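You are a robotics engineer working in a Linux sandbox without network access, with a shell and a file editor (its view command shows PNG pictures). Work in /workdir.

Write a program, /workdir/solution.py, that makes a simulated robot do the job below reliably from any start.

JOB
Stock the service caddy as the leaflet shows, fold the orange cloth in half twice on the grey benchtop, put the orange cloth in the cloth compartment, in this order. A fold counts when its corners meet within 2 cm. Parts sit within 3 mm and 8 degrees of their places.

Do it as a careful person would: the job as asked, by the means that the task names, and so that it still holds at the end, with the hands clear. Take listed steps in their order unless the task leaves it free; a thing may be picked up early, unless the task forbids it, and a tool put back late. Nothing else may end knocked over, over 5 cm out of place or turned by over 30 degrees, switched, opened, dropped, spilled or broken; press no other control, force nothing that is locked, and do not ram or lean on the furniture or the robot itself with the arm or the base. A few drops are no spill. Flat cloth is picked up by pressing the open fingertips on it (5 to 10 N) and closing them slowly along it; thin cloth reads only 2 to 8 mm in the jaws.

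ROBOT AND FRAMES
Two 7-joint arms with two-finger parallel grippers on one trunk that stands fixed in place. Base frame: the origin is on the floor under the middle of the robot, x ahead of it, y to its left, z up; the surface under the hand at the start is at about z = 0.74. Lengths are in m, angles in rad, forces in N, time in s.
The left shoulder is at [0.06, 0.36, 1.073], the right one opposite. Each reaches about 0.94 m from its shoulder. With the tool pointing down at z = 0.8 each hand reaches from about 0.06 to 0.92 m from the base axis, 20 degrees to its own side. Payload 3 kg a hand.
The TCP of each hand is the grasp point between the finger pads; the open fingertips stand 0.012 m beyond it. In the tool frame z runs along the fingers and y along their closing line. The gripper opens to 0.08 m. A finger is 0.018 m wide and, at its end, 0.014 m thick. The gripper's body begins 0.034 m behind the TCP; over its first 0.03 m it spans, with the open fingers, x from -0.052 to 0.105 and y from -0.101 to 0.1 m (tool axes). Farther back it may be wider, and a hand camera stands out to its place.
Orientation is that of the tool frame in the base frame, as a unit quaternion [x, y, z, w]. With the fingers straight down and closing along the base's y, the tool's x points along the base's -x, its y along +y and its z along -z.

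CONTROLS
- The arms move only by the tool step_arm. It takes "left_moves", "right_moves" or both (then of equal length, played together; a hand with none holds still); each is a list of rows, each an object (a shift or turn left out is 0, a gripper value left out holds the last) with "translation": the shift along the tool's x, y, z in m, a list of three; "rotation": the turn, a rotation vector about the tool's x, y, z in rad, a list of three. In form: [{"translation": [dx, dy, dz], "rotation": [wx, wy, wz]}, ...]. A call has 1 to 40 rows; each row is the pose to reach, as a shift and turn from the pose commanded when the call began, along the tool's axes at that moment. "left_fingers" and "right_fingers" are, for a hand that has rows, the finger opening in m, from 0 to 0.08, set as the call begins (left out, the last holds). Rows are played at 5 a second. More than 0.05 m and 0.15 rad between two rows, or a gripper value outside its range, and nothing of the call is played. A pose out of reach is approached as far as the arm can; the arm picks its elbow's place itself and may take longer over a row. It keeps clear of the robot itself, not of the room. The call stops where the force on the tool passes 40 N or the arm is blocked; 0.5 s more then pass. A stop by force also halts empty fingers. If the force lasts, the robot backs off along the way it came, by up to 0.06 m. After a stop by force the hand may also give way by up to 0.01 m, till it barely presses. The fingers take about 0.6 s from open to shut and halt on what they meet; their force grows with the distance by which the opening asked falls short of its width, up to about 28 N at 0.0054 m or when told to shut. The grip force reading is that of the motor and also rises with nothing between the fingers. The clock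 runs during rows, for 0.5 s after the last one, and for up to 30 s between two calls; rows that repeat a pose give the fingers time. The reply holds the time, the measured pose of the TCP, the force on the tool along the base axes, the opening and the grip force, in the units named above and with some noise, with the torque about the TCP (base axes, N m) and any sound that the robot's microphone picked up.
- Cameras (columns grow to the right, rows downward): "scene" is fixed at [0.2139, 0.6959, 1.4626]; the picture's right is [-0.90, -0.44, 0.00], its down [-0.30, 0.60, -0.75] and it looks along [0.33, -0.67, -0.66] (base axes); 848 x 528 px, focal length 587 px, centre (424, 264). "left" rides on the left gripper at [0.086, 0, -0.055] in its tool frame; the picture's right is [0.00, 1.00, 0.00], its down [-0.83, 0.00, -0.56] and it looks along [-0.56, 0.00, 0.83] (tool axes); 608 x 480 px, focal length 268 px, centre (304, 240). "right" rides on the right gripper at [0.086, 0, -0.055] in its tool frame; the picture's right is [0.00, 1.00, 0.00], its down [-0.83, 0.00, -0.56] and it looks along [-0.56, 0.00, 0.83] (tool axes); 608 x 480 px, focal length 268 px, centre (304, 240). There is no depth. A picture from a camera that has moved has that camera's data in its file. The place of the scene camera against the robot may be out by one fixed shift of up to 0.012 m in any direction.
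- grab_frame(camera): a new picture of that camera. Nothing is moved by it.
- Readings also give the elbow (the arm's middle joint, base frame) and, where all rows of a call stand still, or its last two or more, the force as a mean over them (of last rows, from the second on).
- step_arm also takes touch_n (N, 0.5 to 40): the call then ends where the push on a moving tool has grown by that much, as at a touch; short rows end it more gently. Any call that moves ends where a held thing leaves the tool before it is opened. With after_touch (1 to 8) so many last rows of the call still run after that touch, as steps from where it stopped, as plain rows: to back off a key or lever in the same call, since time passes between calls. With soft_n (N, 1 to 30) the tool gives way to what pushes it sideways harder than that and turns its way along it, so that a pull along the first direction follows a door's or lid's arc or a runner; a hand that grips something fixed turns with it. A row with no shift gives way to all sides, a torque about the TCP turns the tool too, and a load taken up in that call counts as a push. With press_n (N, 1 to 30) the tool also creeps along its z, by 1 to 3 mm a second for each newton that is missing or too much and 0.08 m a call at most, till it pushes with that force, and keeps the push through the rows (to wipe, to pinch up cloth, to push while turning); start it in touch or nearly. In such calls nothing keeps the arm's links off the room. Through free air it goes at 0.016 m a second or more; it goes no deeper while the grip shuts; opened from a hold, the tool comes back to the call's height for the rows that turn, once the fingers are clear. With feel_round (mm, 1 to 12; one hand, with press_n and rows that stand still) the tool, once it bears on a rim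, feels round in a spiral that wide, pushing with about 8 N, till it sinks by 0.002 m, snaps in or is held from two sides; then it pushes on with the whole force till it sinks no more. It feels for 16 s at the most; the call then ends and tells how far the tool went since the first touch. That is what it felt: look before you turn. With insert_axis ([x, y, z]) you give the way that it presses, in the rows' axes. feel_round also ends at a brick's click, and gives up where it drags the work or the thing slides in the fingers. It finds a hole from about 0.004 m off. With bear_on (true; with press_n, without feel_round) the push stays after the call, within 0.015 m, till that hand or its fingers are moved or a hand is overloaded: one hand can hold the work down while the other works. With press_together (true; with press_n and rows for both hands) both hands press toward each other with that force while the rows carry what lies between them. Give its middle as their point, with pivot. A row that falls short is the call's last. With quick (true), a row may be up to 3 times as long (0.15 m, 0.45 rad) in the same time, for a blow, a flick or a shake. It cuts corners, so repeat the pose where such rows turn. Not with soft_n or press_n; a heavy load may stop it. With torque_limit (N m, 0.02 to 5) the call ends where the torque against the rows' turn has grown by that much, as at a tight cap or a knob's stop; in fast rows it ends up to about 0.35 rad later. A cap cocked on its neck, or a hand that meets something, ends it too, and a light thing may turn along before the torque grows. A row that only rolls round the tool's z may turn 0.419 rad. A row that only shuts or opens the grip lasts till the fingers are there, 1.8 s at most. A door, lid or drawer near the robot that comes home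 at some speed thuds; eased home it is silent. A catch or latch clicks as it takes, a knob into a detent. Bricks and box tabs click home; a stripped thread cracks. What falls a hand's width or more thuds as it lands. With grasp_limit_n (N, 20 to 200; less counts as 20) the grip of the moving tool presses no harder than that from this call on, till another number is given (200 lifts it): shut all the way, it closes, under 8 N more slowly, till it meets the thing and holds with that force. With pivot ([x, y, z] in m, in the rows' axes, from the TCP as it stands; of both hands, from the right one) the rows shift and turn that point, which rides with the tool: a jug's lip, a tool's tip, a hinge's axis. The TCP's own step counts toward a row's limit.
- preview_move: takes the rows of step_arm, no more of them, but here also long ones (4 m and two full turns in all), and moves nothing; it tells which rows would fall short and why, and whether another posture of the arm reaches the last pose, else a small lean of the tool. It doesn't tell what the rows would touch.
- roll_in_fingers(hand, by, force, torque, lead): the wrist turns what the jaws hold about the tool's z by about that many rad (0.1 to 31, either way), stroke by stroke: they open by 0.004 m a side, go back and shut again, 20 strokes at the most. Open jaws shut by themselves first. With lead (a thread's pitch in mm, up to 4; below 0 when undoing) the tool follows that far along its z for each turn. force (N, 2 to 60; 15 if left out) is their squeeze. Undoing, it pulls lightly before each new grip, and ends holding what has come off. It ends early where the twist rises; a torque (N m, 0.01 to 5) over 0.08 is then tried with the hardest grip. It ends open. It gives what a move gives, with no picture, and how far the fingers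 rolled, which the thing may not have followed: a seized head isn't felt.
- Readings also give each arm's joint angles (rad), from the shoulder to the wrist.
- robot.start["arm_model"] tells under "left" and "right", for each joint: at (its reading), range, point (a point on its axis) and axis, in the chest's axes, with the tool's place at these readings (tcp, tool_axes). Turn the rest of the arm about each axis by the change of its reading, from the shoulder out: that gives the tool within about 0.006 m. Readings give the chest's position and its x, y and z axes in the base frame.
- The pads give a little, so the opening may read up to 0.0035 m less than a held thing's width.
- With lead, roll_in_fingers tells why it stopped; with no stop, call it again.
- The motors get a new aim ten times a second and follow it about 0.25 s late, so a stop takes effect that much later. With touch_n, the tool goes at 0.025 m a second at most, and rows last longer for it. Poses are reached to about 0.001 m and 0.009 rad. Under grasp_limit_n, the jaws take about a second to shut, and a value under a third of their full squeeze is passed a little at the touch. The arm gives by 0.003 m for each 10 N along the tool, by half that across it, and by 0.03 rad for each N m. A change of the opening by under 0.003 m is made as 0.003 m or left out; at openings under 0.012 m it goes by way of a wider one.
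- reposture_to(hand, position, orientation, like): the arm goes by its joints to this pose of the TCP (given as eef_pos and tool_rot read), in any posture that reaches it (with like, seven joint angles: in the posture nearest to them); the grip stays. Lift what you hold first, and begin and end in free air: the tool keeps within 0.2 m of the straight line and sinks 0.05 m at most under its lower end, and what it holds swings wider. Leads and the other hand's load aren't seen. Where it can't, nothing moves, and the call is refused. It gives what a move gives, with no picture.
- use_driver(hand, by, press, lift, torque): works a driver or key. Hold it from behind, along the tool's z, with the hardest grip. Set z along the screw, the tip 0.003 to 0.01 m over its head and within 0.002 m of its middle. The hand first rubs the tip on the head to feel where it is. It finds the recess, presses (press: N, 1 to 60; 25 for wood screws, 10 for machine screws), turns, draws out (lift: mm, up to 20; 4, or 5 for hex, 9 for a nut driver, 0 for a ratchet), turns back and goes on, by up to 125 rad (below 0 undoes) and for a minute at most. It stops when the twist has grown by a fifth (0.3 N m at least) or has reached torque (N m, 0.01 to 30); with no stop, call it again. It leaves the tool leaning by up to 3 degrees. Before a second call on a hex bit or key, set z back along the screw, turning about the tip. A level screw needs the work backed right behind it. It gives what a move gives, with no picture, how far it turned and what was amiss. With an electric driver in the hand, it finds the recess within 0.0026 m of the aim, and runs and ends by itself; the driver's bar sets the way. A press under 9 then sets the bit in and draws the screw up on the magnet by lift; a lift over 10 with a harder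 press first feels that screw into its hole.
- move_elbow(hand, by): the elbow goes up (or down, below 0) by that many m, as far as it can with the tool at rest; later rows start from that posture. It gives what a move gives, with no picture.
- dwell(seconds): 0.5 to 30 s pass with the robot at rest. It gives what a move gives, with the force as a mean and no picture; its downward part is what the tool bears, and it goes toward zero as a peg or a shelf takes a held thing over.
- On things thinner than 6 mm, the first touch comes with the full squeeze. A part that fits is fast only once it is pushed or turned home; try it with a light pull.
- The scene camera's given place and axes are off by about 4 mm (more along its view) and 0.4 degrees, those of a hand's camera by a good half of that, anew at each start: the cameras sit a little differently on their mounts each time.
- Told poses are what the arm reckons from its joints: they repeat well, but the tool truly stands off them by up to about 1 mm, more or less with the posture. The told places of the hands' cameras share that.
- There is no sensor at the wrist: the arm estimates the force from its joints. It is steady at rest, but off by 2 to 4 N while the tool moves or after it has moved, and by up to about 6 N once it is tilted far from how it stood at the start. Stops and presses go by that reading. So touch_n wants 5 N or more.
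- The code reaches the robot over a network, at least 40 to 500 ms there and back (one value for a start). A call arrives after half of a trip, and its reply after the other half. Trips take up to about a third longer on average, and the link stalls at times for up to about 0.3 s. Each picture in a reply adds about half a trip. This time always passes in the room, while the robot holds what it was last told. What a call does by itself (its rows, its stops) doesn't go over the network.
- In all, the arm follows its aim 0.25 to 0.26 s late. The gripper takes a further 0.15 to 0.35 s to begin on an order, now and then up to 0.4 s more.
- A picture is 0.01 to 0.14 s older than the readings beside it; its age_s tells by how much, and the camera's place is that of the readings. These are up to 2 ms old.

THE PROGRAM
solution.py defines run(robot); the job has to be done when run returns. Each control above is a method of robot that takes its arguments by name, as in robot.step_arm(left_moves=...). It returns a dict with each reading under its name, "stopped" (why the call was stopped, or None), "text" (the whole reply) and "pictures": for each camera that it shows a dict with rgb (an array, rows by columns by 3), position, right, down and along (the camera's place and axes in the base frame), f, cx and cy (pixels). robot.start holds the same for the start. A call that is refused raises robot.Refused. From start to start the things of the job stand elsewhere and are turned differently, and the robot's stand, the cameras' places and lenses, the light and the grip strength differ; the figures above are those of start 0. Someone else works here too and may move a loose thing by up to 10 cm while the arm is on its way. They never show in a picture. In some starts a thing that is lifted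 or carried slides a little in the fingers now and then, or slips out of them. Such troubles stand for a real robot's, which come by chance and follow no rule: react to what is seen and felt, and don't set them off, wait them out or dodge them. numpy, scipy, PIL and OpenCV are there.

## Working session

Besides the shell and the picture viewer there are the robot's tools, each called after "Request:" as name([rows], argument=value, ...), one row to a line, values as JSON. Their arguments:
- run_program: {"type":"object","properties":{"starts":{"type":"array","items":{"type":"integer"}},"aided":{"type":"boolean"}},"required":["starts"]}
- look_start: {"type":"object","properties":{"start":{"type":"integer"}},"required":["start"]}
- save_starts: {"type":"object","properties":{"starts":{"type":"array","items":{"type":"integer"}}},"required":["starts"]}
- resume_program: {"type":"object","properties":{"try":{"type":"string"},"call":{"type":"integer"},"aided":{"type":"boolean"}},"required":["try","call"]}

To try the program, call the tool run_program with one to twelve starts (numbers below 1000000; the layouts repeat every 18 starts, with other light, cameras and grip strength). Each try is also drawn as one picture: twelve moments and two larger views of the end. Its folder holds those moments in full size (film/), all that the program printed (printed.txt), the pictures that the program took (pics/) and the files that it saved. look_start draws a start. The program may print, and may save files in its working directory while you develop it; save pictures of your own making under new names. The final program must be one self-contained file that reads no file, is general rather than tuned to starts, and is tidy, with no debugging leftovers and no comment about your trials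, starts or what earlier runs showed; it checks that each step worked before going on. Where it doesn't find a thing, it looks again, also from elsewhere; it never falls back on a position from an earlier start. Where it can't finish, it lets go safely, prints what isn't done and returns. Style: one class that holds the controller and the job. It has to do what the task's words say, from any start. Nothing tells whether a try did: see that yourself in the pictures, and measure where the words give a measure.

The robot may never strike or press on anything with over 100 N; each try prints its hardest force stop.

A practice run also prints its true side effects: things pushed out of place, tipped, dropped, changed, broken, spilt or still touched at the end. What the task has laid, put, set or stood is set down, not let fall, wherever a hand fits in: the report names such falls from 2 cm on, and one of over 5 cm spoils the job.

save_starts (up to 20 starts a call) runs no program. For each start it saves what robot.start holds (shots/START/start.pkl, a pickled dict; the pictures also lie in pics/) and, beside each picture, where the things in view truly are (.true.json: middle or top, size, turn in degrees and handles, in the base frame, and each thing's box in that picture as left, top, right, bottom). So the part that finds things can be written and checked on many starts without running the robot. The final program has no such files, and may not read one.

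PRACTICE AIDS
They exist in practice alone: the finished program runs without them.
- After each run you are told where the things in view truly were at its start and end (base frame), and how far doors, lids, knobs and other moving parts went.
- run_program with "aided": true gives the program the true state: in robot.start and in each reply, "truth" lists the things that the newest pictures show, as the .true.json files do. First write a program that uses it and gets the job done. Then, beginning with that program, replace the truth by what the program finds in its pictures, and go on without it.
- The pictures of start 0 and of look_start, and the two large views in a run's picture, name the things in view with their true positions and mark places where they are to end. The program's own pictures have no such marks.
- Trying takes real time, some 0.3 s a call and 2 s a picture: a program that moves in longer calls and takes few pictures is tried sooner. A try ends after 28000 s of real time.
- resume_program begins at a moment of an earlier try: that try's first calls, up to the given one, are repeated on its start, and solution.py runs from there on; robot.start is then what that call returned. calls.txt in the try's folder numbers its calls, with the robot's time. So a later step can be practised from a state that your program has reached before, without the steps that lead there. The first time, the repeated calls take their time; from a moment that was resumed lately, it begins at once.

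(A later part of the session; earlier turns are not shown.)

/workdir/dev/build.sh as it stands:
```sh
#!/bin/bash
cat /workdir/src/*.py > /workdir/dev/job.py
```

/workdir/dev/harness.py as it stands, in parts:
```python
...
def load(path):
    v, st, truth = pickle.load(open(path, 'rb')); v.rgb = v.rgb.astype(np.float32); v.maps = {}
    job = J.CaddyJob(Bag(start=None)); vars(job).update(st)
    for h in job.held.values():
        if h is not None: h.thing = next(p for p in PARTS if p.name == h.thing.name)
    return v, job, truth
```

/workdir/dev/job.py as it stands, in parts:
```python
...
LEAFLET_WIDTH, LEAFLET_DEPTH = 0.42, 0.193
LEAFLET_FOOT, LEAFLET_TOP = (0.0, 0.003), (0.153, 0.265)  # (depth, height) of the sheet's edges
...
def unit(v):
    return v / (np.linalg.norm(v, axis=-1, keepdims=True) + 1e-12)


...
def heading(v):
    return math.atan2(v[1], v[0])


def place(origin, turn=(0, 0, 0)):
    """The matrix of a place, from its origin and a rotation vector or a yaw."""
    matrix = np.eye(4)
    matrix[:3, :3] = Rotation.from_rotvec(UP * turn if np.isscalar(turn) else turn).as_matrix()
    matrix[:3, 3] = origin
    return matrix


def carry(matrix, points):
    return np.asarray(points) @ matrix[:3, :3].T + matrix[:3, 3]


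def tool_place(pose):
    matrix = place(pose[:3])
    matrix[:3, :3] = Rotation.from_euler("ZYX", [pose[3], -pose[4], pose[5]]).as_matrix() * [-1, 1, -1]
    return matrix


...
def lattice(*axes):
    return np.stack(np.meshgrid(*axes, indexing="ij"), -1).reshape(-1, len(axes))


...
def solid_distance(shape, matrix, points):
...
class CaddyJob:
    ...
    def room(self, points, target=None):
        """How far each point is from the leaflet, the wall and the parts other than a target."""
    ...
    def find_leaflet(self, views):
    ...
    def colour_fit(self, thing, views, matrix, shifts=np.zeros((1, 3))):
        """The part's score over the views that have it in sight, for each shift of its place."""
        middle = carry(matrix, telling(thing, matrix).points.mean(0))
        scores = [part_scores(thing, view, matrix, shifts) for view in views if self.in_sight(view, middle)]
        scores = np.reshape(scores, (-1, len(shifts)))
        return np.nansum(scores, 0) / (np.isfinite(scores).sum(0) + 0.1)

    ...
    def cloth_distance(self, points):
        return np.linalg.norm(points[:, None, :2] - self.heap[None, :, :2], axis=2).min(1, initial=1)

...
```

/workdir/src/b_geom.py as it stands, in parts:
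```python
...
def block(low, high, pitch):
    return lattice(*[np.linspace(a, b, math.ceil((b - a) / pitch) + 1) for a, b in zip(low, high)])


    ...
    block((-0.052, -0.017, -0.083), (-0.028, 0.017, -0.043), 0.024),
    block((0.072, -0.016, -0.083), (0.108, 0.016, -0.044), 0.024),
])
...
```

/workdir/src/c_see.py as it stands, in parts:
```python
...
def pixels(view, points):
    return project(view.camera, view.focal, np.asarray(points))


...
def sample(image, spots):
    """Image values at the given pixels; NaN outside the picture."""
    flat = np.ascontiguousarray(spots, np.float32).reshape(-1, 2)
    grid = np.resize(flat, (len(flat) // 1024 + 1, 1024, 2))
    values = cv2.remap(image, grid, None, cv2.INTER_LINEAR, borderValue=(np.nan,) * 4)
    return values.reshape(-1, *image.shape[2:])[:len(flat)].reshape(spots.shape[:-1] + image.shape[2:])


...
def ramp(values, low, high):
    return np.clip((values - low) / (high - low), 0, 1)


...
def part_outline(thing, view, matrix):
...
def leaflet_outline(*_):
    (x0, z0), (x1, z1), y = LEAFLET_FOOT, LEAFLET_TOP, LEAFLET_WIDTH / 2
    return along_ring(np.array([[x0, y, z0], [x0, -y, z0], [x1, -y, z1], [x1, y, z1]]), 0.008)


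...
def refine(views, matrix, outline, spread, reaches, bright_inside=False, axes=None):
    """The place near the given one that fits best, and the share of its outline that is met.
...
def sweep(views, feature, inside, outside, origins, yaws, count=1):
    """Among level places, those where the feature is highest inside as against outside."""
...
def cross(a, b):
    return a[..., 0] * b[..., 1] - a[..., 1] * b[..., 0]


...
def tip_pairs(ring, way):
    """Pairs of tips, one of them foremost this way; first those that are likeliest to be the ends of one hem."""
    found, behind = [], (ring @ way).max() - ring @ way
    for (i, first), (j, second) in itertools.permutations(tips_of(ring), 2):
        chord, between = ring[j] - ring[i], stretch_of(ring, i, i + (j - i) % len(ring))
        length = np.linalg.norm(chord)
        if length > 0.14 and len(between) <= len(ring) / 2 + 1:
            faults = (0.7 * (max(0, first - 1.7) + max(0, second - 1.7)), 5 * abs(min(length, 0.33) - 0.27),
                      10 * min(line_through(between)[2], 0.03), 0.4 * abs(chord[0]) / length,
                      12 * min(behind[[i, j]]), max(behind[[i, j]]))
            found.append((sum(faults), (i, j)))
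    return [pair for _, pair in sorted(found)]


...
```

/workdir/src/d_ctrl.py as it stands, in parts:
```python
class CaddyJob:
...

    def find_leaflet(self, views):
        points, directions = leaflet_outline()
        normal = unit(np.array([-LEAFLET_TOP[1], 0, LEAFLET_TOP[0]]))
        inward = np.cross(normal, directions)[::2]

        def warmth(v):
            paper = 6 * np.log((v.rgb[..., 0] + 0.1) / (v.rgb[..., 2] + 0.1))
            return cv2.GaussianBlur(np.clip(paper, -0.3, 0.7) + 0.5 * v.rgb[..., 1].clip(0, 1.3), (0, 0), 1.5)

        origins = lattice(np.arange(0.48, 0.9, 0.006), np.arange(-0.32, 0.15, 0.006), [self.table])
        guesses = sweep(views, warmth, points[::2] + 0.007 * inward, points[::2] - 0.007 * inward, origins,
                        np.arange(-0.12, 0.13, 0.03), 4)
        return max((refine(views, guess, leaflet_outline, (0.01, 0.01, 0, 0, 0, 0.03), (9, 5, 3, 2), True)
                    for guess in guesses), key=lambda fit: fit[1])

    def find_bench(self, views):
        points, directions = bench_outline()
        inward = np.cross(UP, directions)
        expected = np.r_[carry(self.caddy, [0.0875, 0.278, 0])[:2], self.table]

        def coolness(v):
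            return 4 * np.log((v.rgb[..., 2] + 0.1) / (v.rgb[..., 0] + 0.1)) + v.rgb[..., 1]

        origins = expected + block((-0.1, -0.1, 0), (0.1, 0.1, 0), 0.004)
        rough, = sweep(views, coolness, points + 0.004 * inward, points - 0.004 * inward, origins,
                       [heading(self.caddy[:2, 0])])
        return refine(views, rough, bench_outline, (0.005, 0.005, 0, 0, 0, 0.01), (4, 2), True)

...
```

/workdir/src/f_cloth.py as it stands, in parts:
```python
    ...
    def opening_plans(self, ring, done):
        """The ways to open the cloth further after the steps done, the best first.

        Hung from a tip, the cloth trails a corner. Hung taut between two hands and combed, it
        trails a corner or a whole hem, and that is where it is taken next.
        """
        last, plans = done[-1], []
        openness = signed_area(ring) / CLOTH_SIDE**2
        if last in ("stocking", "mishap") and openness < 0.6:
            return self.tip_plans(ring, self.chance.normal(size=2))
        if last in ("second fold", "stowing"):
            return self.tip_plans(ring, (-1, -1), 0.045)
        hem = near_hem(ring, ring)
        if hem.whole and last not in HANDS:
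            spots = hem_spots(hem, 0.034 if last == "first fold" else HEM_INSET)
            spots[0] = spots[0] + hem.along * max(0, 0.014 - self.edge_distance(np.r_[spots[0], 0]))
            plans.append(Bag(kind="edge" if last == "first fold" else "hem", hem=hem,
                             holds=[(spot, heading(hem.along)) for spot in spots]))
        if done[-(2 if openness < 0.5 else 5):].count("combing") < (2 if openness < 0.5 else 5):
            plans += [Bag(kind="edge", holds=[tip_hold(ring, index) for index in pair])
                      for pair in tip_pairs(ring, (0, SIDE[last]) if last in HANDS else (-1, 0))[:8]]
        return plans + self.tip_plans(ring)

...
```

```bash
cd /workdir; sed -i 's/5 \* abs(min(length, 0.33) - 0.27)/5 * abs(length - 0.27)/' src/c_see.py; sed -i 's/tip_pairs(ring, (0, SIDE\[last\]) if/tip_pairs(ring, (0, SIDE[last] \/ 10) if/' src/f_cloth.py; sh dev/build.sh; grep -v '^ *[0-9]* *[0-9.]*   \. ' runs/044_start0/log.txt | cut -c1-250 | head -24; echo; grep -v '^ *[0-9]* *[0-9.]*   \. ' runs/044_start1/log.txt | cut -c1-250 | sed -n '9,45p'
```

```text
  10    9.3 find_caddy [[ 0.53 -0.42  0.74] yaw 0.0 tilt 0.0] 0.2000 0.1500 -> ([[ 0.5525 -0.352   0.7453] yaw 0.1 tilt 0.0], 1.0000)  
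  10    9.3 find_leaflet (view, view, view, view, view, view) -> ([[0.7078 0.1017 0.74  ] yaw -2.3 tilt 0.0], 0.4042)  cpu 2.2
  10    9.3 find_bench (view, view, view, view, view, view) -> ([[ 0.6396 -0.0801  0.74  ] yaw -0.2 tilt 0.0], 0.7966)  
  19   30.3 find_caddy [[ 0.5525 -0.352   0.74  ] yaw 0.1 tilt 0.0] 0.0240 0 -> ([[ 0.5548 -0.3533  0.746 ] yaw 0.1 tilt 0.0], 0.9863)  
  19   30.3 find_caddy [[ 0.5525 -0.352   0.74  ] yaw 0.1 tilt 0.0] 0.0240 0 -> ([[ 0.5518 -0.3532  0.7446] yaw 0.2 tilt 0.0], 0.9950)  
  19   30.3 find_caddy [[ 0.5525 -0.352   0.74  ] yaw 0.1 tilt 0.0] 0.0240 0 -> ([[ 0.554  -0.3568  0.7448] yaw 0.2 tilt 0.0], 0.9961)  
  19   30.3 find_caddy [[ 0.5525 -0.352   0.74  ] yaw 0.1 tilt 0.0] 0.0240 0 -> ([[ 0.5547 -0.3552  0.7457] yaw 0.1 tilt 0.0], 0.9791)  
  19   30.3 calibrate right (view, view, view, view) True -> 0.9956 [-0.7037 -1.4441  5.3732] [-1.5284 -1.0207 -1.1538] caddy [[ 0.5551 -0.3543  0.7401] yaw 0.2 tilt 0.0] 
  24   42.8 find_caddy [[ 0.5551 -0.3543  0.7401] yaw 0.2 tilt 0.0] 0.0240 0 -> ([[ 0.5548 -0.3571  0.7356] yaw -0.2 tilt 0.0], 1.0000)  
  24   42.8 find_caddy [[ 0.5551 -0.3543  0.7401] yaw 0.2 tilt 0.0] 0.0240 0 -> ([[ 0.555  -0.3574  0.7354] yaw -0.2 tilt 0.0], 0.9883)  
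  24   42.8 calibrate left (view, view) False -> 0.9941 [ 0.9808  2.6943 -5.1444] [ 0.1231  3.771  -2.8325] caddy [[ 0.5551 -0.3543  0.7401] yaw 0.2 tilt 0.0] 
  24   42.8 survey -> None  cpu 3.9
  24   42.8 >> scan
  30   52.7 scan -> None {'black': '2', 'green': '2', 'brown': '2', 'yellow': '2', 'purple': '3', 'blue': '2', 'red': '2'} cpu 2.4
  30   52.7 >> stock white
  30   52.7 >> scan
  36   64.7 scan -> None {'black': '3', 'green': '2', 'brown': '2', 'yellow': '2', 'purple': '3', 'blue': '2', 'red': '2'} cpu 2.3
  36   64.7 search white 0 -> None  cpu 2.3
  36   64.7 >> scan
  51   92.2 scan -> None {'black': '2', 'green': '2', 'brown': '2', 'yellow': '1', 'purple': '2', 'blue': '2', 'red': '2'} cpu 46.6
  51   92.2 search white 1 -> None  cpu 46.6
  54  125.9 see_cloth -> arr(264, 2)  
  54  125.9 TRUE [[0.652, -0.069, 0.741], [0.584, -0.129, 0.74], [0.512, -0.116, 0.777], [0.596, -0.027, 0.746]] 0.22 0.796
  54  125.9 PLAN {kind=tip holds=(([0.5279, -0.1523], 0.7515)) hands=(right)}

  24   37.2 find_caddy [[ 0.6057 -0.3527  0.7406] yaw -0.2 tilt 0.0] 0.0240 0 -> ([[ 0.6027 -0.3487  0.7406] yaw -0.2 tilt 0.0], 1.0000)  
  24   37.2 find_caddy [[ 0.6057 -0.3527  0.7406] yaw -0.2 tilt 0.0] 0.0240 0 -> ([[ 0.6028 -0.3488  0.74  ] yaw -0.2 tilt 0.0], 1.0000)  
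  24   37.2 calibrate left (view, view) False -> 1.0000 [0.5932 3.334  3.8209] [ 2.7275  0.9142 -0.0461] caddy [[ 0.6057 -0.3527  0.7406] yaw -0.2 tilt 0.0] 
  24   37.2 survey -> None  cpu 4.1
  24   37.2 >> scan
  30   45.9 scan -> None {'white': '3', 'black': '3', 'green': '3', 'brown': '3', 'yellow': '3', 'purple': '3', 'blue': '3', 'red': '3'} cpu 2.1
  30   45.9 >> stock white
  30   45.9 >> pick white
  30   45.9 choose_grasp white -> {hand=left pose=[0.462, 0.3297, 0.7906, -0.0451, -0.0, 0.0] opening=0.0440 width=0.0280 cost=1.5000 slant=0 inserts=False}  
  32   52.0 measure white -> True [[0.46   0.3302 0.7406] yaw 0.0 tilt 0.0] ERR [1.  0.2 0.6]  
  36   59.9 draw_in left -> None  
  36   59.9 pick white -> {hand=left pose=[0.46, 0.3302, 0.7906, -0.0451, -0.0, 0.0] opening=0.0440 width=0.0280 cost=1.5000 slant=0 inserts=False}  
  36   59.9 >> set_aside left
  36   59.9 free_spot left -> ([0.5135, 0.1521, 0.7406], -0.2579, True)  
  38   61.8 measure_held left -> 0.9607 inhand [-0.0004  0.0003  0.0504] lean 0.004 ERR [ 1.7 -0.3  0.5] ttilt 0 
  42   67.5 set_aside left -> None  
  42   67.5 >> pick white
  42   67.5 choose_grasp white -> {hand=right pose=[0.5143, 0.1517, 0.7901, 0.5068, -0.0, 0.0] opening=0.0440 width=0.0280 cost=0.0000 slant=0 inserts=True}  
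  45   75.6 measure white -> True [[0.5141 0.1513 0.7406] yaw 0.0 tilt 0.0] ERR [ 1.1 -0.7  0.6]  
  48   81.1 draw_in right -> None  
  48   81.1 pick white -> {hand=right pose=[0.5141, 0.1513, 0.7906, 0.5068, -0.0, 0.0] opening=0.0440 width=0.0280 cost=0.0000 slant=0 inserts=True}  
  48   81.1 >> insert white
  48   81.1 socket_yaw white -> 1.5708  
  49   82.5 insert white -> False  
  49   82.5 >> scan
  56   95.8 scan -> None {'white': 'L8', 'black': '3', 'green': '3', 'brown': '3', 'yellow': '3', 'purple': '3', 'blue': '3', 'red': '3'} cpu 11.0
  56   95.8 search white 0 -> None  cpu 11.0
  59  115.0 measure white -> True [[0.522  0.1445 0.7546] yaw -44.9 tilt 90.0] axis [ 0.71 -0.71  0.  ] ERR [0.5 0.1 0.6] ttilt 90 
  59  115.0 inspect white -> None [[0.522  0.1445 0.7546] yaw -44.9 tilt 90.0] axis [ 0.71 -0.71  0.  ] ERR [0.5 0.1 0.6] ttilt 90 
  59  115.0 >> pick white
  59  115.0 choose_grasp white -> {hand=right pose=[0.5574, 0.1092, 0.7576, 2.3583, 0.44, 0.0] opening=0.0440 width=0.0280 cost=0.4761 slant=0 inserts=False}  
  61  119.3 measure white -> True [[0.5219 0.1446 0.7543] yaw -44.6 tilt 90.0] axis [ 0.71 -0.7   0.  ] ERR [0.5 0.3 0.3] ttilt 90 
  64  125.0 pick white -> None  
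  66  128.1 find_sockets (arr(192, 3)) -> [[ 0.6054 -0.3523  0.7406] yaw -0.1 tilt 0.0]  
  66  128.1 seated white -> False TRUE off [-186.9  401.9  -26.6] yaw 45.0 tilt 90 
  66  128.1 check_socket white -> False  
  66  128.1 >> scan
```

```bash
cd /workdir; sed -n '/^  48 /,/^  66 /p' runs/044_start1/log.txt | grep '  \. ' | cut -c1-250; grep -v '^ *[0-9]* *[0-9.]*   \. ' runs/044_start1/log.txt | cut -c1-200 | sed -n '46,200p' | grep -E 'choose|pick w.*->|measure|Error' | head -20; ls runs/044_start0/views | head -20
```

```text
  48   81.1   . 5r r[0.5148, 0.1515, 0.7906] w0.0274 F[-0.1, 0.3, 1.4] {'right_fingers': 0.0}  
  49   82.5   . 18r r[0.5201, 0.1397, 0.8857] w0.0 F[0.1, 0.0, 0.7]  STOP the held thing left the tool; the commanded  
  50   87.0   . 19r r[0.3795, -0.4939, 1.0021] w0.0 F[0.5, 0.0, 1.2]   
  51   91.2   . 16r l[0.4974, -0.0733, 1.0241] w0.08 F[0.0, 2.3, -0.1] {'left_fingers': 0.08}  
  53   93.7   . 9r l[0.5502, 0.1966, 1.0241] w0.08 F[-0.6, 1.1, -0.4] {'left_fingers': 0.08}  
  55   95.8   . 7r l[0.72, 0.2855, 1.0231] w0.08 F[0.1, 1.7, 0.4] {'left_fingers': 0.08}  
  57  109.8   . 12r l[0.3805, 0.4702, 1.0007] w0.08 F[1.4, 1.8, 1.7]   
  58  115.0   . 19r r[0.5587, 0.1278, 0.8586] w0.0796 F[1.0, 1.0, 0.7] {'right_fingers': 0.08}  
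  60  119.3   . 15r r[0.5781, 0.0889, 0.8199] w0.0436 F[0.9, -1.1, -0.8] {'right_fingers': 0.044}  
  62  120.7   . 2r r[0.5755, 0.0914, 0.811] w0.0436 F[-0.7, -0.5, 1.0]   
  63  123.8   . 12r r[0.5624, 0.1088, 0.7701] w0.0436 F[-0.1, -0.3, 2.0] {'touch_n': 10} STOP changed by as much as was asked; the command 
  64  125.0   . 3r r[0.5784, 0.0894, 0.8194] w0.0436 F[1.6, -0.6, -0.4]   
  65  128.1   . 12r r[0.7393, -0.2719, 0.8784] w0.0796 F[0.3, 0.1, 1.7] {'right_fingers': 0.08}  
  84  188.0 measure white -> True [[0.5221 0.1444 0.7541] yaw -44.9 tilt 90.0] axis [ 0.71 -0.71  0.  ] ERR [ 0.6 -0.   0.1] ttilt 90 
  84  188.0 choose_grasp white -> {hand=right pose=[0.5575, 0.1091, 0.7576, 2.3582, 0.44, 0.0] opening=0.0440 width=0.0280 cost=0.4761 slant=0 inserts=False}  
  86  192.4 measure white -> True [[0.5218 0.1449 0.7543] yaw -44.6 tilt 90.0] axis [ 0.71 -0.7   0.  ] ERR [0.5 0.6 0.3] ttilt 90 
  89  197.9 pick white -> None  
 110  261.4 measure white -> True [[0.5224 0.1447 0.7547] yaw -45.1 tilt 90.0] axis [ 0.71 -0.71  0.  ] ERR [0.8 0.2 0.7] ttilt 90 
 110  261.4 choose_grasp white -> {hand=right pose=[0.5577, 0.1093, 0.7577, 2.3546, 0.44, 0.0] opening=0.0440 width=0.0280 cost=0.4752 slant=0 inserts=False}  
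 112  265.9 measure white -> True [[0.5227 0.1442 0.7551] yaw -44.4 tilt 90.0] axis [ 0.71 -0.7   0.  ] ERR [ 1.4 -0.   1.1] ttilt 90 
 115  271.4 pick white -> None  
 133  333.7 measure white -> True [[0.5222 0.1448 0.7548] yaw -45.1 tilt 90.0] axis [ 0.71 -0.71  0.  ] ERR [0.6 0.2 0.8] ttilt 90 
 133  333.7 choose_grasp white -> {hand=right pose=[0.5575, 0.1093, 0.7578, 2.3538, 0.44, 0.0] opening=0.0440 width=0.0280 cost=0.4750 slant=0 inserts=False}  
 135  338.1 measure white -> True [[0.5223 0.1445 0.755 ] yaw -44.5 tilt 90.0] axis [ 0.71 -0.7   0.  ] ERR [1.  0.3 1. ] ttilt 90 
 138  343.6 pick white -> None  
 161  415.2 measure white -> True [[0.5223 0.1442 0.7548] yaw -45.2 tilt 90.0] axis [ 0.71 -0.71  0.  ] ERR [ 0.7 -0.3  0.8] ttilt 90 
 161  415.2 choose_grasp white -> {hand=right pose=[0.5575, 0.1088, 0.7578, 2.3535, 0.44, 0.0] opening=0.0440 width=0.0280 cost=0.4750 slant=0 inserts=False}  
 163  419.4 measure white -> True [[0.5219 0.145  0.7543] yaw -45.0 tilt 90.0] axis [ 0.71 -0.71  0.  ] ERR [0.3 0.5 0.3] ttilt 90 
 166  424.9 pick white -> None  
 184  487.1 measure white -> True [[0.5217 0.1444 0.7548] yaw -44.9 tilt 90.0] axis [ 0.71 -0.71  0.  ] ERR [0.2 0.1 0.8] ttilt 90 
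 184  487.1 choose_grasp white -> {hand=right pose=[0.5571, 0.1092, 0.7578, 2.3588, 0.44, 0.0] opening=0.0440 width=0.0280 cost=0.4762 slant=0 inserts=False}  
 186  491.3 measure white -> True [[0.5215 0.1445 0.7544] yaw -44.3 tilt 90.0] axis [ 0.72 -0.7   0.  ] ERR [0.3 0.4 0.4] ttilt 90 
 189  496.9 pick white -> None  
0003.pkl
0004.pkl
0006.pkl
0007.pkl
0009.pkl
0010.pkl
0013.pkl
0015.pkl
0017.pkl
0019.pkl
0022.pkl
0024.pkl
0026.pkl
0028.pkl
0030.pkl
0032.pkl
0034.pkl
0036.pkl
0038.pkl
0040.pkl
```

```bash
cd /workdir/dev; python - <<'EOF'
from full import *
v,job,T=load('/workdir/runs/044_start1/views/0061.pkl')
for k,t in T.items(): print(k,t.get('centre'),t.get('top_z',''))
pose=np.array([0.5624, 0.1088, 0.7701,2.3583, 0.44, 0.0]); B=carry(tool_place(pose),HAND_BODY)
print('lowest body',B[np.argsort(B[:,2])[:3]]); print('room',job.room(B,PARTS[0]).min(), 'cloth',job.cloth_distance(B).min())
ims=[np.clip(np.nan_to_num(v.rgb)*150,0,255).astype(np.uint8)[:,:,::-1]]
for n in (28,30):
    v,job,T=load('/workdir/runs/044_start0/views/%04d.pkl'%n); c=T['white cleaner bottle']['centre']; u,w=pixels(v,np.array(c)).astype(int); print(c,u,w)
    im=np.clip(np.nan_to_num(v.rgb)*150,0,255).astype(np.uint8)[:,:,::-1]; im=np.pad(im,((60,60),(60,60),(0,0)))[w+30:w+90,u+30:u+90]
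    ims.append(cv2.resize(im,(480,480),interpolation=cv2.INTER_NEAREST))
    th=PARTS[0]; M=place(np.r_[c[:2],job.table]); print(job.colour_fit(th,[v],M), refine([v],M,lambda v,m:part_outline(th,v,m),(.002,.002,0,0,0,0),(2,1.5))[1])
cv2.imwrite('/tmp/a.png',cv2.resize(np.hstack(ims),None,fx=.7,fy=.7,interpolation=cv2.INTER_AREA))
EOF
```

```text
white cleaner bottle [0.547, 0.119, 0.754] 
black battery pack [0.608, 0.089, 0.769] 
green screw tube [0.844, 0.235, 0.769] 
brown oil bottle [0.642, 0.3, 0.77] 
yellow grease pot [0.79, 0.235, 0.76] 
purple fuse box [0.491, 0.055, 0.76] 
blue servo tester [0.677, 0.07, 0.767] 
red horn box [0.649, 0.13, 0.761] 
orange cloth [0.601, -0.024, 0.759] 0.796
grey benchtop None 
cloth compartment None 
service caddy [0.605, -0.353, 0.752] 
service caddy leaflet [0.879, -0.039, 0.873] 
teal t-shirt [0.605, -0.721, 0.779] 0.871
white basket [0.615, -0.73, 0.78] 
lowest body [[0.6336 0.0153 0.7639]
 [0.6449 0.0266 0.7639]
 [0.6562 0.038  0.7639]]
room 0.007046916170495299 cloth 0.0016625708452354805
[0.739, 0.281, 0.776] 360 343
[0.8814] 0.7415161148063594
[0.739, 0.281, 0.776] 302 242
[0.8621] 0.9543637329209379
```

View /tmp/a.png

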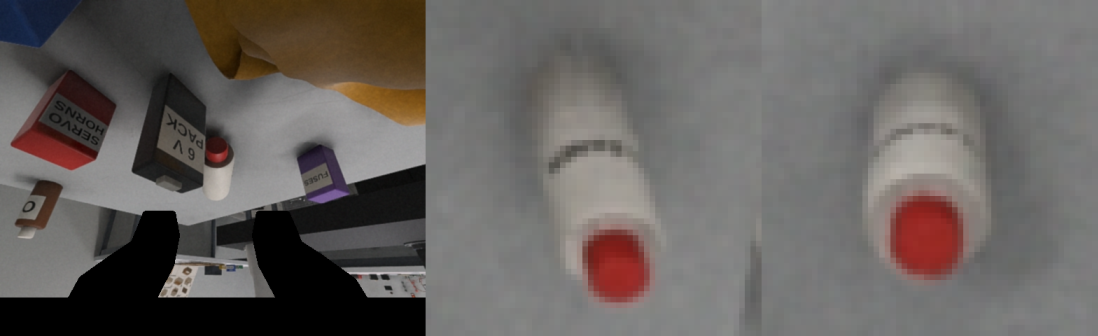

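```bash
cd /workdir; grep -h "find_leaflet" runs/044_*/log.txt runs/030_*/log.txt | sed 's/.*-> //' ; cd dev; python - <<'EOF'
from full import *
vs=[load('/workdir/runs/044_start0/views/%04d.pkl'%n) for n in (3,4,6,7,9,10)]
T=vs[-1][2]; print(T['service caddy leaflet'])
job=vs[-1][1]; views=[v[0] for v in vs]
M,sh=job.find_leaflet(views); print(M[:3,3],sh)
ims=[]
for v in views[2:]:
    im=np.clip(np.nan_to_num(v.rgb)*150,0,255).astype(np.uint8)[:,:,::-1].copy()
    for p in pixels(v,carry(M,leaflet_outline()[0])): cv2.circle(im,tuple(p.astype(int).tolist()),1,(255,0,0),-1)
    ims.append(cv2.resize(im[::-1,::-1],None,fx=.5,fy=.5,interpolation=cv2.INTER_AREA))
cv2.imwrite('/tmp/a.png',np.hstack(ims))
EOF
```

```text
([[0.7078 0.1017 0.74  ] yaw -2.3 tilt 0.0], 0.4042)  cpu 2.2
([[ 0.7839 -0.0381  0.74  ] yaw -1.0 tilt 0.0], 0.6265)  cpu 2.3
([[ 0.6423 -0.1427  0.74  ] yaw 1.3 tilt 0.0], 0.6955)  cpu 2.1
([[ 0.6398 -0.0676  0.74  ] yaw 0.5 tilt 0.0], 0.7800)  cpu 2.2
([[ 0.7884 -0.0004  0.74  ] yaw 0.9 tilt 0.0], 0.8065)  cpu 2.2
([[ 0.7877 -0.0221  0.74  ] yaw 0.0 tilt 0.0], 0.6299)  cpu 2.0
([[ 0.5566 -0.0668  0.74  ] yaw -0.7 tilt 0.0], 0.6266)  cpu 2.2
([[ 0.6873 -0.0613  0.74  ] yaw -2.0 tilt 0.0], 0.6283)  cpu 2.3
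([[ 0.6372 -0.0825  0.74  ] yaw -0.8 tilt 0.0], 0.8170)  cpu 2.4
([[ 0.7351 -0.0783  0.74  ] yaw 1.2 tilt 0.0], 0.7427)  cpu 2.1
([[ 0.6478 -0.0183  0.74  ] yaw 0.9 tilt 0.0], 0.7936)  cpu 2.1
([[ 0.6225 -0.0683  0.74  ] yaw -1.1 tilt 0.0], 0.6555)  cpu 2.4
([[0.7078 0.1016 0.74  ] yaw -2.3 tilt 0.0], 0.3822)  cpu 2.3
([[ 0.7025 -0.0131  0.74  ] yaw -1.7 tilt 0.0], 0.3726)  cpu 2.2
([[ 0.7011 -0.0093  0.74  ] yaw -1.9 tilt 0.0], 0.5568)  cpu 2.1
([[ 0.7838 -0.0382  0.74  ] yaw -1.0 tilt 0.0], 0.6772)  cpu 2.5
([[ 0.6424 -0.1425  0.74  ] yaw 1.2 tilt 0.0], 0.6846)  cpu 2.5
([[ 0.6417 -0.1896  0.74  ] yaw -0.9 tilt 0.0], 0.7290)  cpu 2.5
([[ 0.7883 -0.0004  0.74  ] yaw 0.9 tilt 0.0], 0.7904)  cpu 2.4
([[ 0.7879 -0.0221  0.74  ] yaw -0.1 tilt 0.0], 0.6384)  cpu 2.3
([[ 0.5567 -0.067   0.74  ] yaw -0.7 tilt 0.0], 0.6276)  cpu 2.4
([[ 0.6873 -0.0613  0.74  ] yaw -2.0 tilt 0.0], 0.6340)  cpu 2.4
([[ 0.6369 -0.0825  0.74  ] yaw -0.8 tilt 0.0], 0.8005)  cpu 2.5
([[ 0.7351 -0.0783  0.74  ] yaw 1.2 tilt 0.0], 0.7414)  cpu 2.5
([[ 0.648  -0.0182  0.74  ] yaw 0.9 tilt 0.0], 0.8097)  cpu 2.5
([[ 0.6225 -0.0683  0.74  ] yaw -1.1 tilt 0.0], 0.6839)  cpu 2.3
{'name': 'service caddy leaflet', 'centre': [0.8, -0.012, 0.873], 'size': [0.42, 0.193, 0.265], 'yaw': -92.0, 'tilt': 0, 'foot_top_z': [0.74, 1.005]}
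[0.7078 0.1017 0.74  ] 0.404185022757201
```

View /tmp/a.png

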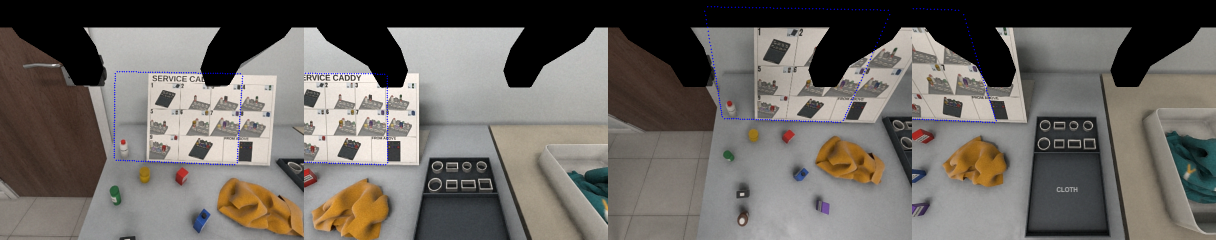

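```bash
cd /workdir; python - <<'EOF'
p='src/d_ctrl.py'; s=open(p).read()
a=s.index("    def find_leaflet("); b=s.index("    def find_bench(")
new='''    def find_leaflet(self, views):
        """The leaflet's place, first by its whole outline and then along its foot by its two sides."""
        points, directions = leaflet_outline()
        normal = unit(np.array([-LEAFLET_TOP[1], 0, LEAFLET_TOP[0]]))
        inside, outside = [points + inset * np.cross(normal, directions) for inset in (0.005, -0.007)]
        sides = np.abs(directions[:, 1]) < 0.5

        def paper(v):
            warmth = np.clip(6 * np.log((v.rgb[..., 0] + 0.1) / (v.rgb[..., 2] + 0.1)), -0.3, 0.7)
            light = v.rgb[..., 1].clip(0, 1.3)
            return cv2.GaussianBlur(warmth * ramp(light, 0.6, 0.9) + 0.5 * light, (0, 0), 1.5)

        def best_fit(guesses):
            return max((refine(views, guess, leaflet_outline, (0.01, 0.01, 0, 0, 0, 0.03), (9, 5, 3, 2), True)
                        for guess in guesses), key=lambda fit: fit[1])

        origins = lattice(np.arange(0.48, 0.9, 0.006), np.arange(-0.32, 0.15, 0.006), [self.table])
        rough, _ = best_fit(sweep(views, paper, inside[::2], outside[::2], origins, np.arange(-0.12, 0.13, 0.03), 3))
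        origins = carry(rough, lattice([0], np.arange(-0.3, 0.3, 0.002), [0]))
        return best_fit([rough] + sweep(views, paper, inside[sides], outside[sides], origins, [heading(rough[:2, 0])], 3))

'''
open(p,'w').write(s[:a]+new+s[b:])
EOF
sh dev/build.sh; cat > dev/lf.py <<'EOF'
from full import *
from multiprocessing import Pool
def f(r):
    fs=[r+'/views/%04d.pkl'%n for n in (3,4,6,7,9,10)]
    if not all(map(os.path.exists,fs)): return None
    vs=[load(p) for p in fs]; T=vs[-1][2].get('service caddy leaflet'); job=vs[-1][1]
    if T is None: return None
    M,sh=job.find_leaflet([v[0] for v in vs]); c=carry(M,[LEAFLET_DEPTH/2,0,0])
    return r[14:].replace('_start',':')+' %.0f,%.0f %.2f'%(*(1e3*(c-T['centre'])[:2]),sh)
with Pool(2) as p: print(' | '.join(filter(None,p.map(f,sorted(glob.glob('/workdir/runs/0*'))))))
EOF
cd dev; time python lf.py
```

```text
008:9 -1,-2 0.93 | 010:1 1,-1 0.63 | 010:10 3,-3 0.68 | 010:11 0,0 0.80 | 010:12 2,-1 0.73 | 010:2 1,-1 0.64 | 010:5 0,2 0.60 | 010:6 4,-1 0.73 | 010:7 2,0 0.81 | 010:8 -3,3 0.69 | 010:9 -2,-2 0.88 | 013:13 2,-2 0.78 | 013:14 3,-0 0.74 | 013:15 5,-0 0.72 | 013:17 3,3 0.64 | 013:2 1,-1 0.64 | 013:6 4,-1 0.73 | 013:7 2,0 0.78 | 013:9 -2,-2 0.88 | 015:1 1,-1 0.70 | 015:12 2,-1 0.73 | 015:16 7,3 0.72 | 015:2 1,-1 0.62 | 015:3 7,-2 0.64 | 015:4 5,-2 0.79 | 015:5 0,2 0.60 | 015:9 -1,-2 0.86 | 030:0 4,110 0.39 | 030:1 1,-1 0.67 | 030:10 3,-3 0.68 | 030:12 2,-1 0.73 | 030:13 2,-2 0.79 | 030:17 3,3 0.64 | 030:2 1,-1 0.62 | 030:3 7,-2 0.63 | 030:4 4,-2 0.81 | 030:6 4,-1 0.74 | 030:7 2,0 0.81 | 030:8 -3,3 0.68 | 044:0 4,110 0.40 | 044:1 1,-1 0.63 | 044:10 3,-4 0.70 | 044:11 0,0 0.78 | 044:13 2,-2 0.81 | 044:17 3,3 0.63 | 044:2 1,-1 0.63 | 044:3 7,-2 0.63 | 044:4 5,-2 0.82 | 044:6 4,-1 0.74 | 044:7 2,0 0.79 | 044:8 -3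,3 0.65
real	1m17.405s
user	2m12.747s
sys	0m16.559s
```

```bash
cd /workdir/dev; python - <<'EOF'
from full import *
vs=[load('/workdir/runs/044_start0/views/%04d.pkl'%n) for n in (3,4,6,7,9,10)]
views=[v[0] for v in vs]
M=place((.7035,-.0086,.74),-.035); R,sh=refine(views,M,leaflet_outline,(0.01, 0.01, 0, 0, 0, 0.03), (9, 5, 3, 2), True); print(R[:3,3],sh)
ims=[]
for v in views[2:4]:
    warmth = np.clip(6 * np.log((v.rgb[..., 0] + 0.1) / (v.rgb[..., 2] + 0.1)), -0.3, 0.7); light=v.rgb[...,1].clip(0,1.3)
    for im in (warmth*200+60,light*150):
        im=np.clip(np.nan_to_num(im),0,255).astype(np.uint8)
        ims.append(cv2.resize(im[::-1,::-1],None,fx=.5,fy=.5,interpolation=cv2.INTER_AREA))
    for y in (.25,.195,0,-.205,-.24): print(y,sample(v.rgb,pixels(v,carry(R,np.array([[.02,y,.04],[.14,y,.245]])))).round(2).tolist())
cv2.imwrite('/tmp/a.png',np.hstack(ims))
EOF
```

```text
[ 0.7017 -0.0112  0.74  ] 0.3714386574266544
0.25 [[0.9800000190734863, 0.9800000190734863, 0.9800000190734863], [1.149999976158142, 1.1399999856948853, 1.1200000047683716]]
0.195 [[1.0800000429153442, 1.0399999618530273, 0.9900000095367432], [1.409999966621399, 1.340000033378601, 1.2899999618530273]]
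0 [[1.190000057220459, 1.1399999856948853, 1.100000023841858], [nan, nan, nan]]
-0.205 [[1.350000023841858, 1.309999942779541, 1.2799999713897705], [1.5199999809265137, 1.4500000476837158, 1.3899999856948853]]
-0.24 [[0.9800000190734863, 0.9800000190734863, 0.9900000095367432], [1.1200000047683716, 1.1100000143051147, 1.0800000429153442]]
0.25 [[nan, nan, nan], [nan, nan, nan]]
0.195 [[nan, nan, nan], [nan, nan, nan]]
0 [[1.600000023841858, 1.5499999523162842, 1.4900000095367432], [1.7000000476837158, 1.649999976158142, 1.5800000429153442]]
-0.205 [[1.0700000524520874, 1.0399999618530273, 0.9800000190734863], [1.3300000429153442, 1.2999999523162842, 1.25]]
-0.24 [[1.0399999618530273, 1.059999942779541, 1.059999942779541], [1.2100000381469727, 1.2300000190734863, 1.2200000286102295]]
```

View /tmp/a.png

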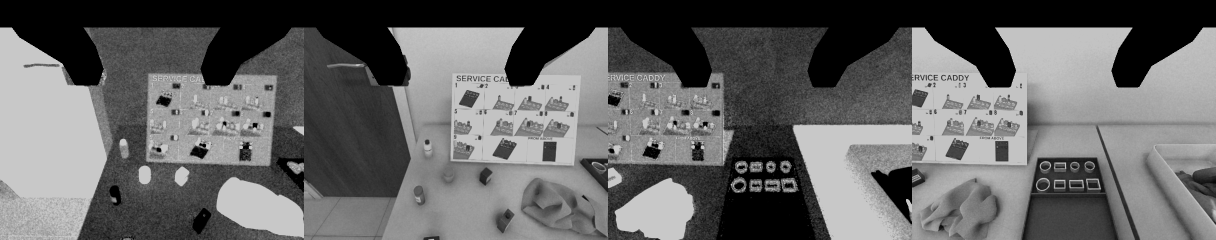

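```bash
cd /workdir; python - <<'EOF'
p='src/d_ctrl.py'; s=open(p).read()
a=s.index("    def find_leaflet("); b=s.index("    def find_bench(")
new='''    def find_leaflet(self, views):
        points, directions = leaflet_outline()
        normal = unit(np.array([-LEAFLET_TOP[1], 0, LEAFLET_TOP[0]]))
        inside, outside = [(points + inset * np.cross(normal, directions))[::2] for inset in (0.005, -0.007)]

        def paper(v):
            warmth = np.clip(6 * np.log((v.rgb[..., 0] + 0.1) / (v.rgb[..., 2] + 0.1)), -0.2, 0.4)
            light = v.rgb[..., 1].clip(0, 1.6)
            return cv2.GaussianBlur(0.2 + warmth * ramp(light, 0.5, 0.9) + 0.4 * light, (0, 0), 1.0)

        origins = lattice(np.arange(0.48, 0.9, 0.006), np.arange(-0.32, 0.15, 0.006), [self.table])
        guesses = sweep(views, paper, inside, outside, origins, np.arange(-0.12, 0.13, 0.03), 4)
        views = [Bag(**{**vars(view), "rgb": np.dstack([paper(view)] * 3)}) for view in views]
        return max((refine(views, guess, leaflet_outline, (0.01, 0.01, 0, 0, 0, 0.03), (9, 5, 3, 2), True)
                    for guess in guesses), key=lambda fit: fit[1])

'''
open(p,'w').write(s[:a]+new+s[b:])
EOF
sh dev/build.sh; cd dev; time python lf.py
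```

```text
008:9 -1,-2 0.91 | 010:1 1,-1 0.59 | 010:10 2,-4 0.66 | 010:11 0,0 0.82 | 010:12 2,-1 0.71 | 010:2 1,-1 0.68 | 010:5 -0,2 0.62 | 010:6 4,-1 0.69 | 010:7 2,0 0.86 | 010:8 -3,3 0.67 | 010:9 -2,-2 0.83 | 013:13 1,-2 0.77 | 013:14 3,-0 0.80 | 013:15 4,-2 0.59 | 013:17 3,3 0.64 | 013:2 1,-1 0.67 | 013:6 4,-1 0.67 | 013:7 2,0 0.84 | 013:9 -2,-2 0.85 | 015:1 1,-1 0.58 | 015:12 2,-1 0.71 | 015:16 7,3 0.73 | 015:2 1,-1 0.68 | 015:3 6,-2 0.60 | 015:4 5,-2 0.73 | 015:5 -0,2 0.61 | 015:9 -2,-2 0.81 | 030:0 -4,-1 0.69 | 030:1 1,-1 0.60 | 030:10 2,-4 0.65 | 030:12 2,-1 0.71 | 030:13 1,-2 0.78 | 030:17 3,3 0.62 | 030:2 1,-1 0.66 | 030:3 6,-2 0.60 | 030:4 4,-2 0.78 | 030:6 3,-1 0.69 | 030:7 2,0 0.86 | 030:8 -3,3 0.67 | 044:0 -4,-1 0.71 | 044:1 1,-1 0.59 | 044:10 2,-4 0.64 | 044:11 0,0 0.80 | 044:13 1,-2 0.81 | 044:17 3,3 0.63 | 044:2 1,-1 0.66 | 044:3 6,-2 0.60 | 044:4 5,-2 0.80 | 044:6 4,-1 0.69 | 044:7 2,0 0.84 | 044:8 -3,3 0.67
real	1m23.322s
user	2m23.525s
sys	0m17.832s
```

```bash
cd /workdir; grep -E "TRUE \[|shift_cloth|touch_n': 10\} STOP" runs/044_start1/log.txt | cut -c1-170 | head -20; cd dev; python - <<'EOF'
from full import *
v,job,T=load('/workdir/runs/044_start1/views/0061.pkl')
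pose=np.array([0.5624, 0.1088, 0.7701,2.3583, 0.44, 0.0]); B=carry(tool_place(pose),HAND_BODY)
for t in PARTS[1:]:
    d=np.min([solid_distance(s,job.places[t.name],B) for s in t.solids],0); print(t.name,d.min().round(4),HAND_BODY[d.argmin()].round(3), job.places[t.name][:3,3])
print(T['black battery pack'])
EOF
```

```text
  63  123.8   . 12r r[0.5624, 0.1088, 0.7701] w0.0436 F[-0.1, -0.3, 2.0] {'touch_n': 10} STOP changed by as much as was asked; the command 
  88  196.7   . 12r r[0.561, 0.1063, 0.7704] w0.0436 F[2.4, -0.2, 0.3] {'touch_n': 10} STOP changed by as much as was asked; the command 
  92  203.0 TRUE [[0.705, -0.007, 0.743], [0.648, -0.066, 0.741], [0.545, -0.014, 0.741], [0.656, 0.035, 0.75]] 0.24 0.796
 101  233.5 shift_cloth -> True  
 114  270.2   . 12r r[0.5623, 0.1065, 0.7709] w0.0436 F[-0.7, -0.7, 2.7] {'touch_n': 10} STOP changed by as much as was asked; the command 
 137  342.4   . 12r r[0.5622, 0.1075, 0.771] w0.0436 F[-0.1, -1.9, 2.0] {'touch_n': 10} STOP changed by as much as was asked; the command 
 142  353.4 TRUE [[0.566, 0.232, 0.761], [0.514, 0.25, 0.746], [0.558, 0.21, 0.741], [0.5, 0.258, 0.741]] 0.16 0.811
 152  386.5 shift_cloth -> True  
 165  423.8   . 12r r[0.5625, 0.1059, 0.7706] w0.0436 F[-0.1, -1.6, 1.9] {'touch_n': 10} STOP changed by as much as was asked; the command 
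 188  495.7   . 12r r[0.5616, 0.1069, 0.7703] w0.0436 F[-0.5, -0.3, 1.8] {'touch_n': 10} STOP changed by as much as was asked; the command 
 192  501.9 TRUE [[0.545, -0.086, 0.741], [0.638, -0.101, 0.741], [0.577, -0.151, 0.741], [0.609, -0.144, 0.741]] 0.18 0.802
 202  534.2 shift_cloth -> True  
 215  568.3   . 12r r[0.5617, 0.1062, 0.7709] w0.0436 F[0.0, -1.1, 1.3] {'touch_n': 10} STOP changed by as much as was asked; the command 
 238  640.2   . 12r r[0.5637, 0.1054, 0.7714] w0.0436 F[-0.1, -0.2, 1.0] {'touch_n': 10} STOP changed by as much as was asked; the command 
black battery pack 0.007 [ 0.013 -0.012 -0.034] [0.6106 0.0887 0.7406]
green screw tube 0.1887 [ 0.023 -0.102 -0.066] [0.847  0.2344 0.7406]
brown oil bottle 0.1146 [-0.013 -0.096 -0.034] [0.6454 0.3001 0.7406]
yellow grease pot 0.1423 [ 0.023 -0.102 -0.066] [0.7927 0.2353 0.7406]
purple fuse box 0.0228 [-0.004  0.084 -0.034] [0.4942 0.0546 0.7406]
blue servo tester 0.0225 [ 0.108 -0.016 -0.044] [0.6799 0.0702 0.7406]
red horn box 0.0138 [ 0.013 -0.084 -0.034] [0.6521 0.1292 0.7406]
{'name': 'black battery pack', 'centre': [0.608, 0.089, 0.769], 'size': [0.03, 0.016, 0.059], 'yaw': -7.0, 'tilt': 0, 'foot_top_z': [0.74, 0.799]}
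```

```bash
cd /workdir; python - <<'EOF'
p='src/b_geom.py'; s=open(p).read()
s=s.replace("    block((0.072, -0.016, -0.083), (0.108, 0.016, -0.044), 0.024),","    block((0.024, -0.016, -0.044), (0.108, 0.016, -0.044), 0.017),\n    block((0.072, -0.016, -0.083), (0.108, 0.016, -0.064), 0.024),")
open(p,'w').write(s)
EOF
sh dev/build.sh; grep -v '^ *[0-9]* *[0-9.]*   \. ' runs/030_start12/log.txt | cut -c1-220 | sed -n '13,48p' | grep -v '>>'; cd dev; python - <<'EOF'
from full import *
fs=sorted(glob.glob('/workdir/runs/030_start12/views/*.pkl'))
for f in fs[::-1]:
    v,job,T=load(f)
    if 'white cleaner bottle' in job.places and v.camera[2,3]<.95: break
print(f,T['white cleaner bottle'],job.caddy[:3,3],job.leaflet[:3,3],job.places['white cleaner bottle'][:3,2:].T)
cv2.imwrite('/tmp/a.png',cv2.resize(np.clip(np.nan_to_num(v.rgb)*150,0,255).astype(np.uint8)[::-1,::-1,::-1],None,fx=.7,fy=.7,interpolation=cv2.INTER_AREA))
EOF
```

```text
  30   48.9 scan -> None {'white': '1', 'black': '2', 'green': '2', 'brown': '1', 'yellow': '3', 'purple': '1', 'blue': '0', 'red': '2'} cpu 2.3
  30   48.9 choose_grasp white -> {hand=right pose=[0.3792, 0.0592, 0.7905, 0.552, -0.0, 0.0] opening=0.0440 width=0.0280 cost=0.0000 slant=0 inserts=True}  
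  33   59.9 measure white -> True [[0.3793 0.0591 0.7405] yaw 0.0 tilt 0.0] ERR [-0.7  0.1  0.5]  
  36   65.8 draw_in right -> None  
  36   65.8 pick white -> {hand=right pose=[0.3793, 0.0591, 0.7905, 0.552, -0.0, 0.0] opening=0.0440 width=0.0280 cost=0.0000 slant=0 inserts=True}  
  36   65.8 socket_yaw white -> 1.5708  
  37   70.4 insert white -> False  
  44   83.9 scan -> None {'white': 'L3', 'black': '0', 'green': '2', 'brown': '1', 'yellow': '3', 'purple': '1', 'blue': '0', 'red': '1'} cpu 11.7
  44   83.9 search white 0 -> None  cpu 11.7
  47  103.2 measure white -> True [[ 0.6132 -0.387   0.7535] yaw 84.8 tilt 90.0] axis [0.09 1.   0.  ] ERR [ 0.5 -0.1 -0.5] ttilt 90 
  47  103.2 inspect white -> None [[ 0.6132 -0.387   0.7535] yaw 84.8 tilt 90.0] axis [0.09 1.   0.  ] ERR [ 0.5 -0.1 -0.5] ttilt 90 
  47  103.2 choose_grasp white -> None  cpu 1.4
  47  103.2 pick white -> None  cpu 1.4
  49  108.9 find_sockets (arr(192, 3)) -> [[ 0.4546 -0.5031  0.7405] yaw 0.0 tilt 0.0]  
  49  108.9 seated white -> False TRUE off [ 33.5  81.9 -26.5] yaw -5.0 tilt 90 
  49  108.9 check_socket white -> False  
  65  137.6 scan -> None {'white': 'L10', 'black': '0', 'green': '1', 'brown': '1', 'yellow': '2', 'purple': '1', 'blue': '0', 'red': '1'} cpu 43.6
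  65  137.6 search white 1 -> None  cpu 43.7
  68  174.4 measure white -> True [[ 0.6126 -0.3869  0.7549] yaw 84.6 tilt 90.0] axis [0.09 1.   0.  ] ERR [ 0.  -0.   0.9] ttilt 90 
  68  174.4 inspect white -> None [[ 0.6126 -0.3869  0.7549] yaw 84.6 tilt 90.0] axis [0.09 1.   0.  ] ERR [ 0.  -0.   0.9] ttilt 90 
  68  174.4 choose_grasp white -> None  cpu 1.4
  68  174.4 pick white -> None  cpu 1.4
  72  182.9 see_cloth -> arr(294, 2)  
  72  182.9 TRUE [[0.568, -0.165, 0.742], [0.515, -0.214, 0.741], [0.387, -0.186, 0.741], [0.484, -0.073, 0.741]] 0.24 0.803
  72  182.9 PLAN {holds=(([0.4104, -0.2184], 0.9579)) merit=0.6138 hands=(right)}
  77  199.7 pinch {right:[0.4104, -0.2184, 0.7525, 1.3506, -0.0, 0.0]} -> True OC [[0.568, -0.166, 0.742], [0.513, -0.217, 0.741], [0.397, -0.199, 0.746], [0.488, -0.073, 0.743]] 
  78  206.0 hang (right) [0.4704, -0.1601] [0.4704, -0.1601] 0.3950 0.6000 -> True OC [[0.472, -0.146, 0.788], [0.439, -0.132, 0.898], [0.471, -0.14, 1.136], [0.514, -0.211, 0.943]] 
  79  213.1 trail (right) [0.0326, 0.1555] ((0, 0.4500), (1, 0.4500), (1, 0.2500), (1, 0.0500)) -> True OC [[0.537, 0.051, 0.741], [0.443, -0.028, 0.741], [0.503, 0.017, 0.794], [0.549, -0.007, 0.754]] 
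/workdir/runs/030_start12/views/0198.pkl {'name': 'white cleaner bottle', 'centre': [0.616, -0.351, 0.754], 'size': [0.028, 0.028, 0.072], 'yaw': -5.0, 'tilt': 90, 'foot_top_z': [0.737, 0.771]} [ 0.4546 -0.5033  0.7405] [ 0.6417 -0.1896  0.7405] [[ 0.086   0.9963  0.    ]
 [ 0.6123 -0.3872  0.7534]]
```

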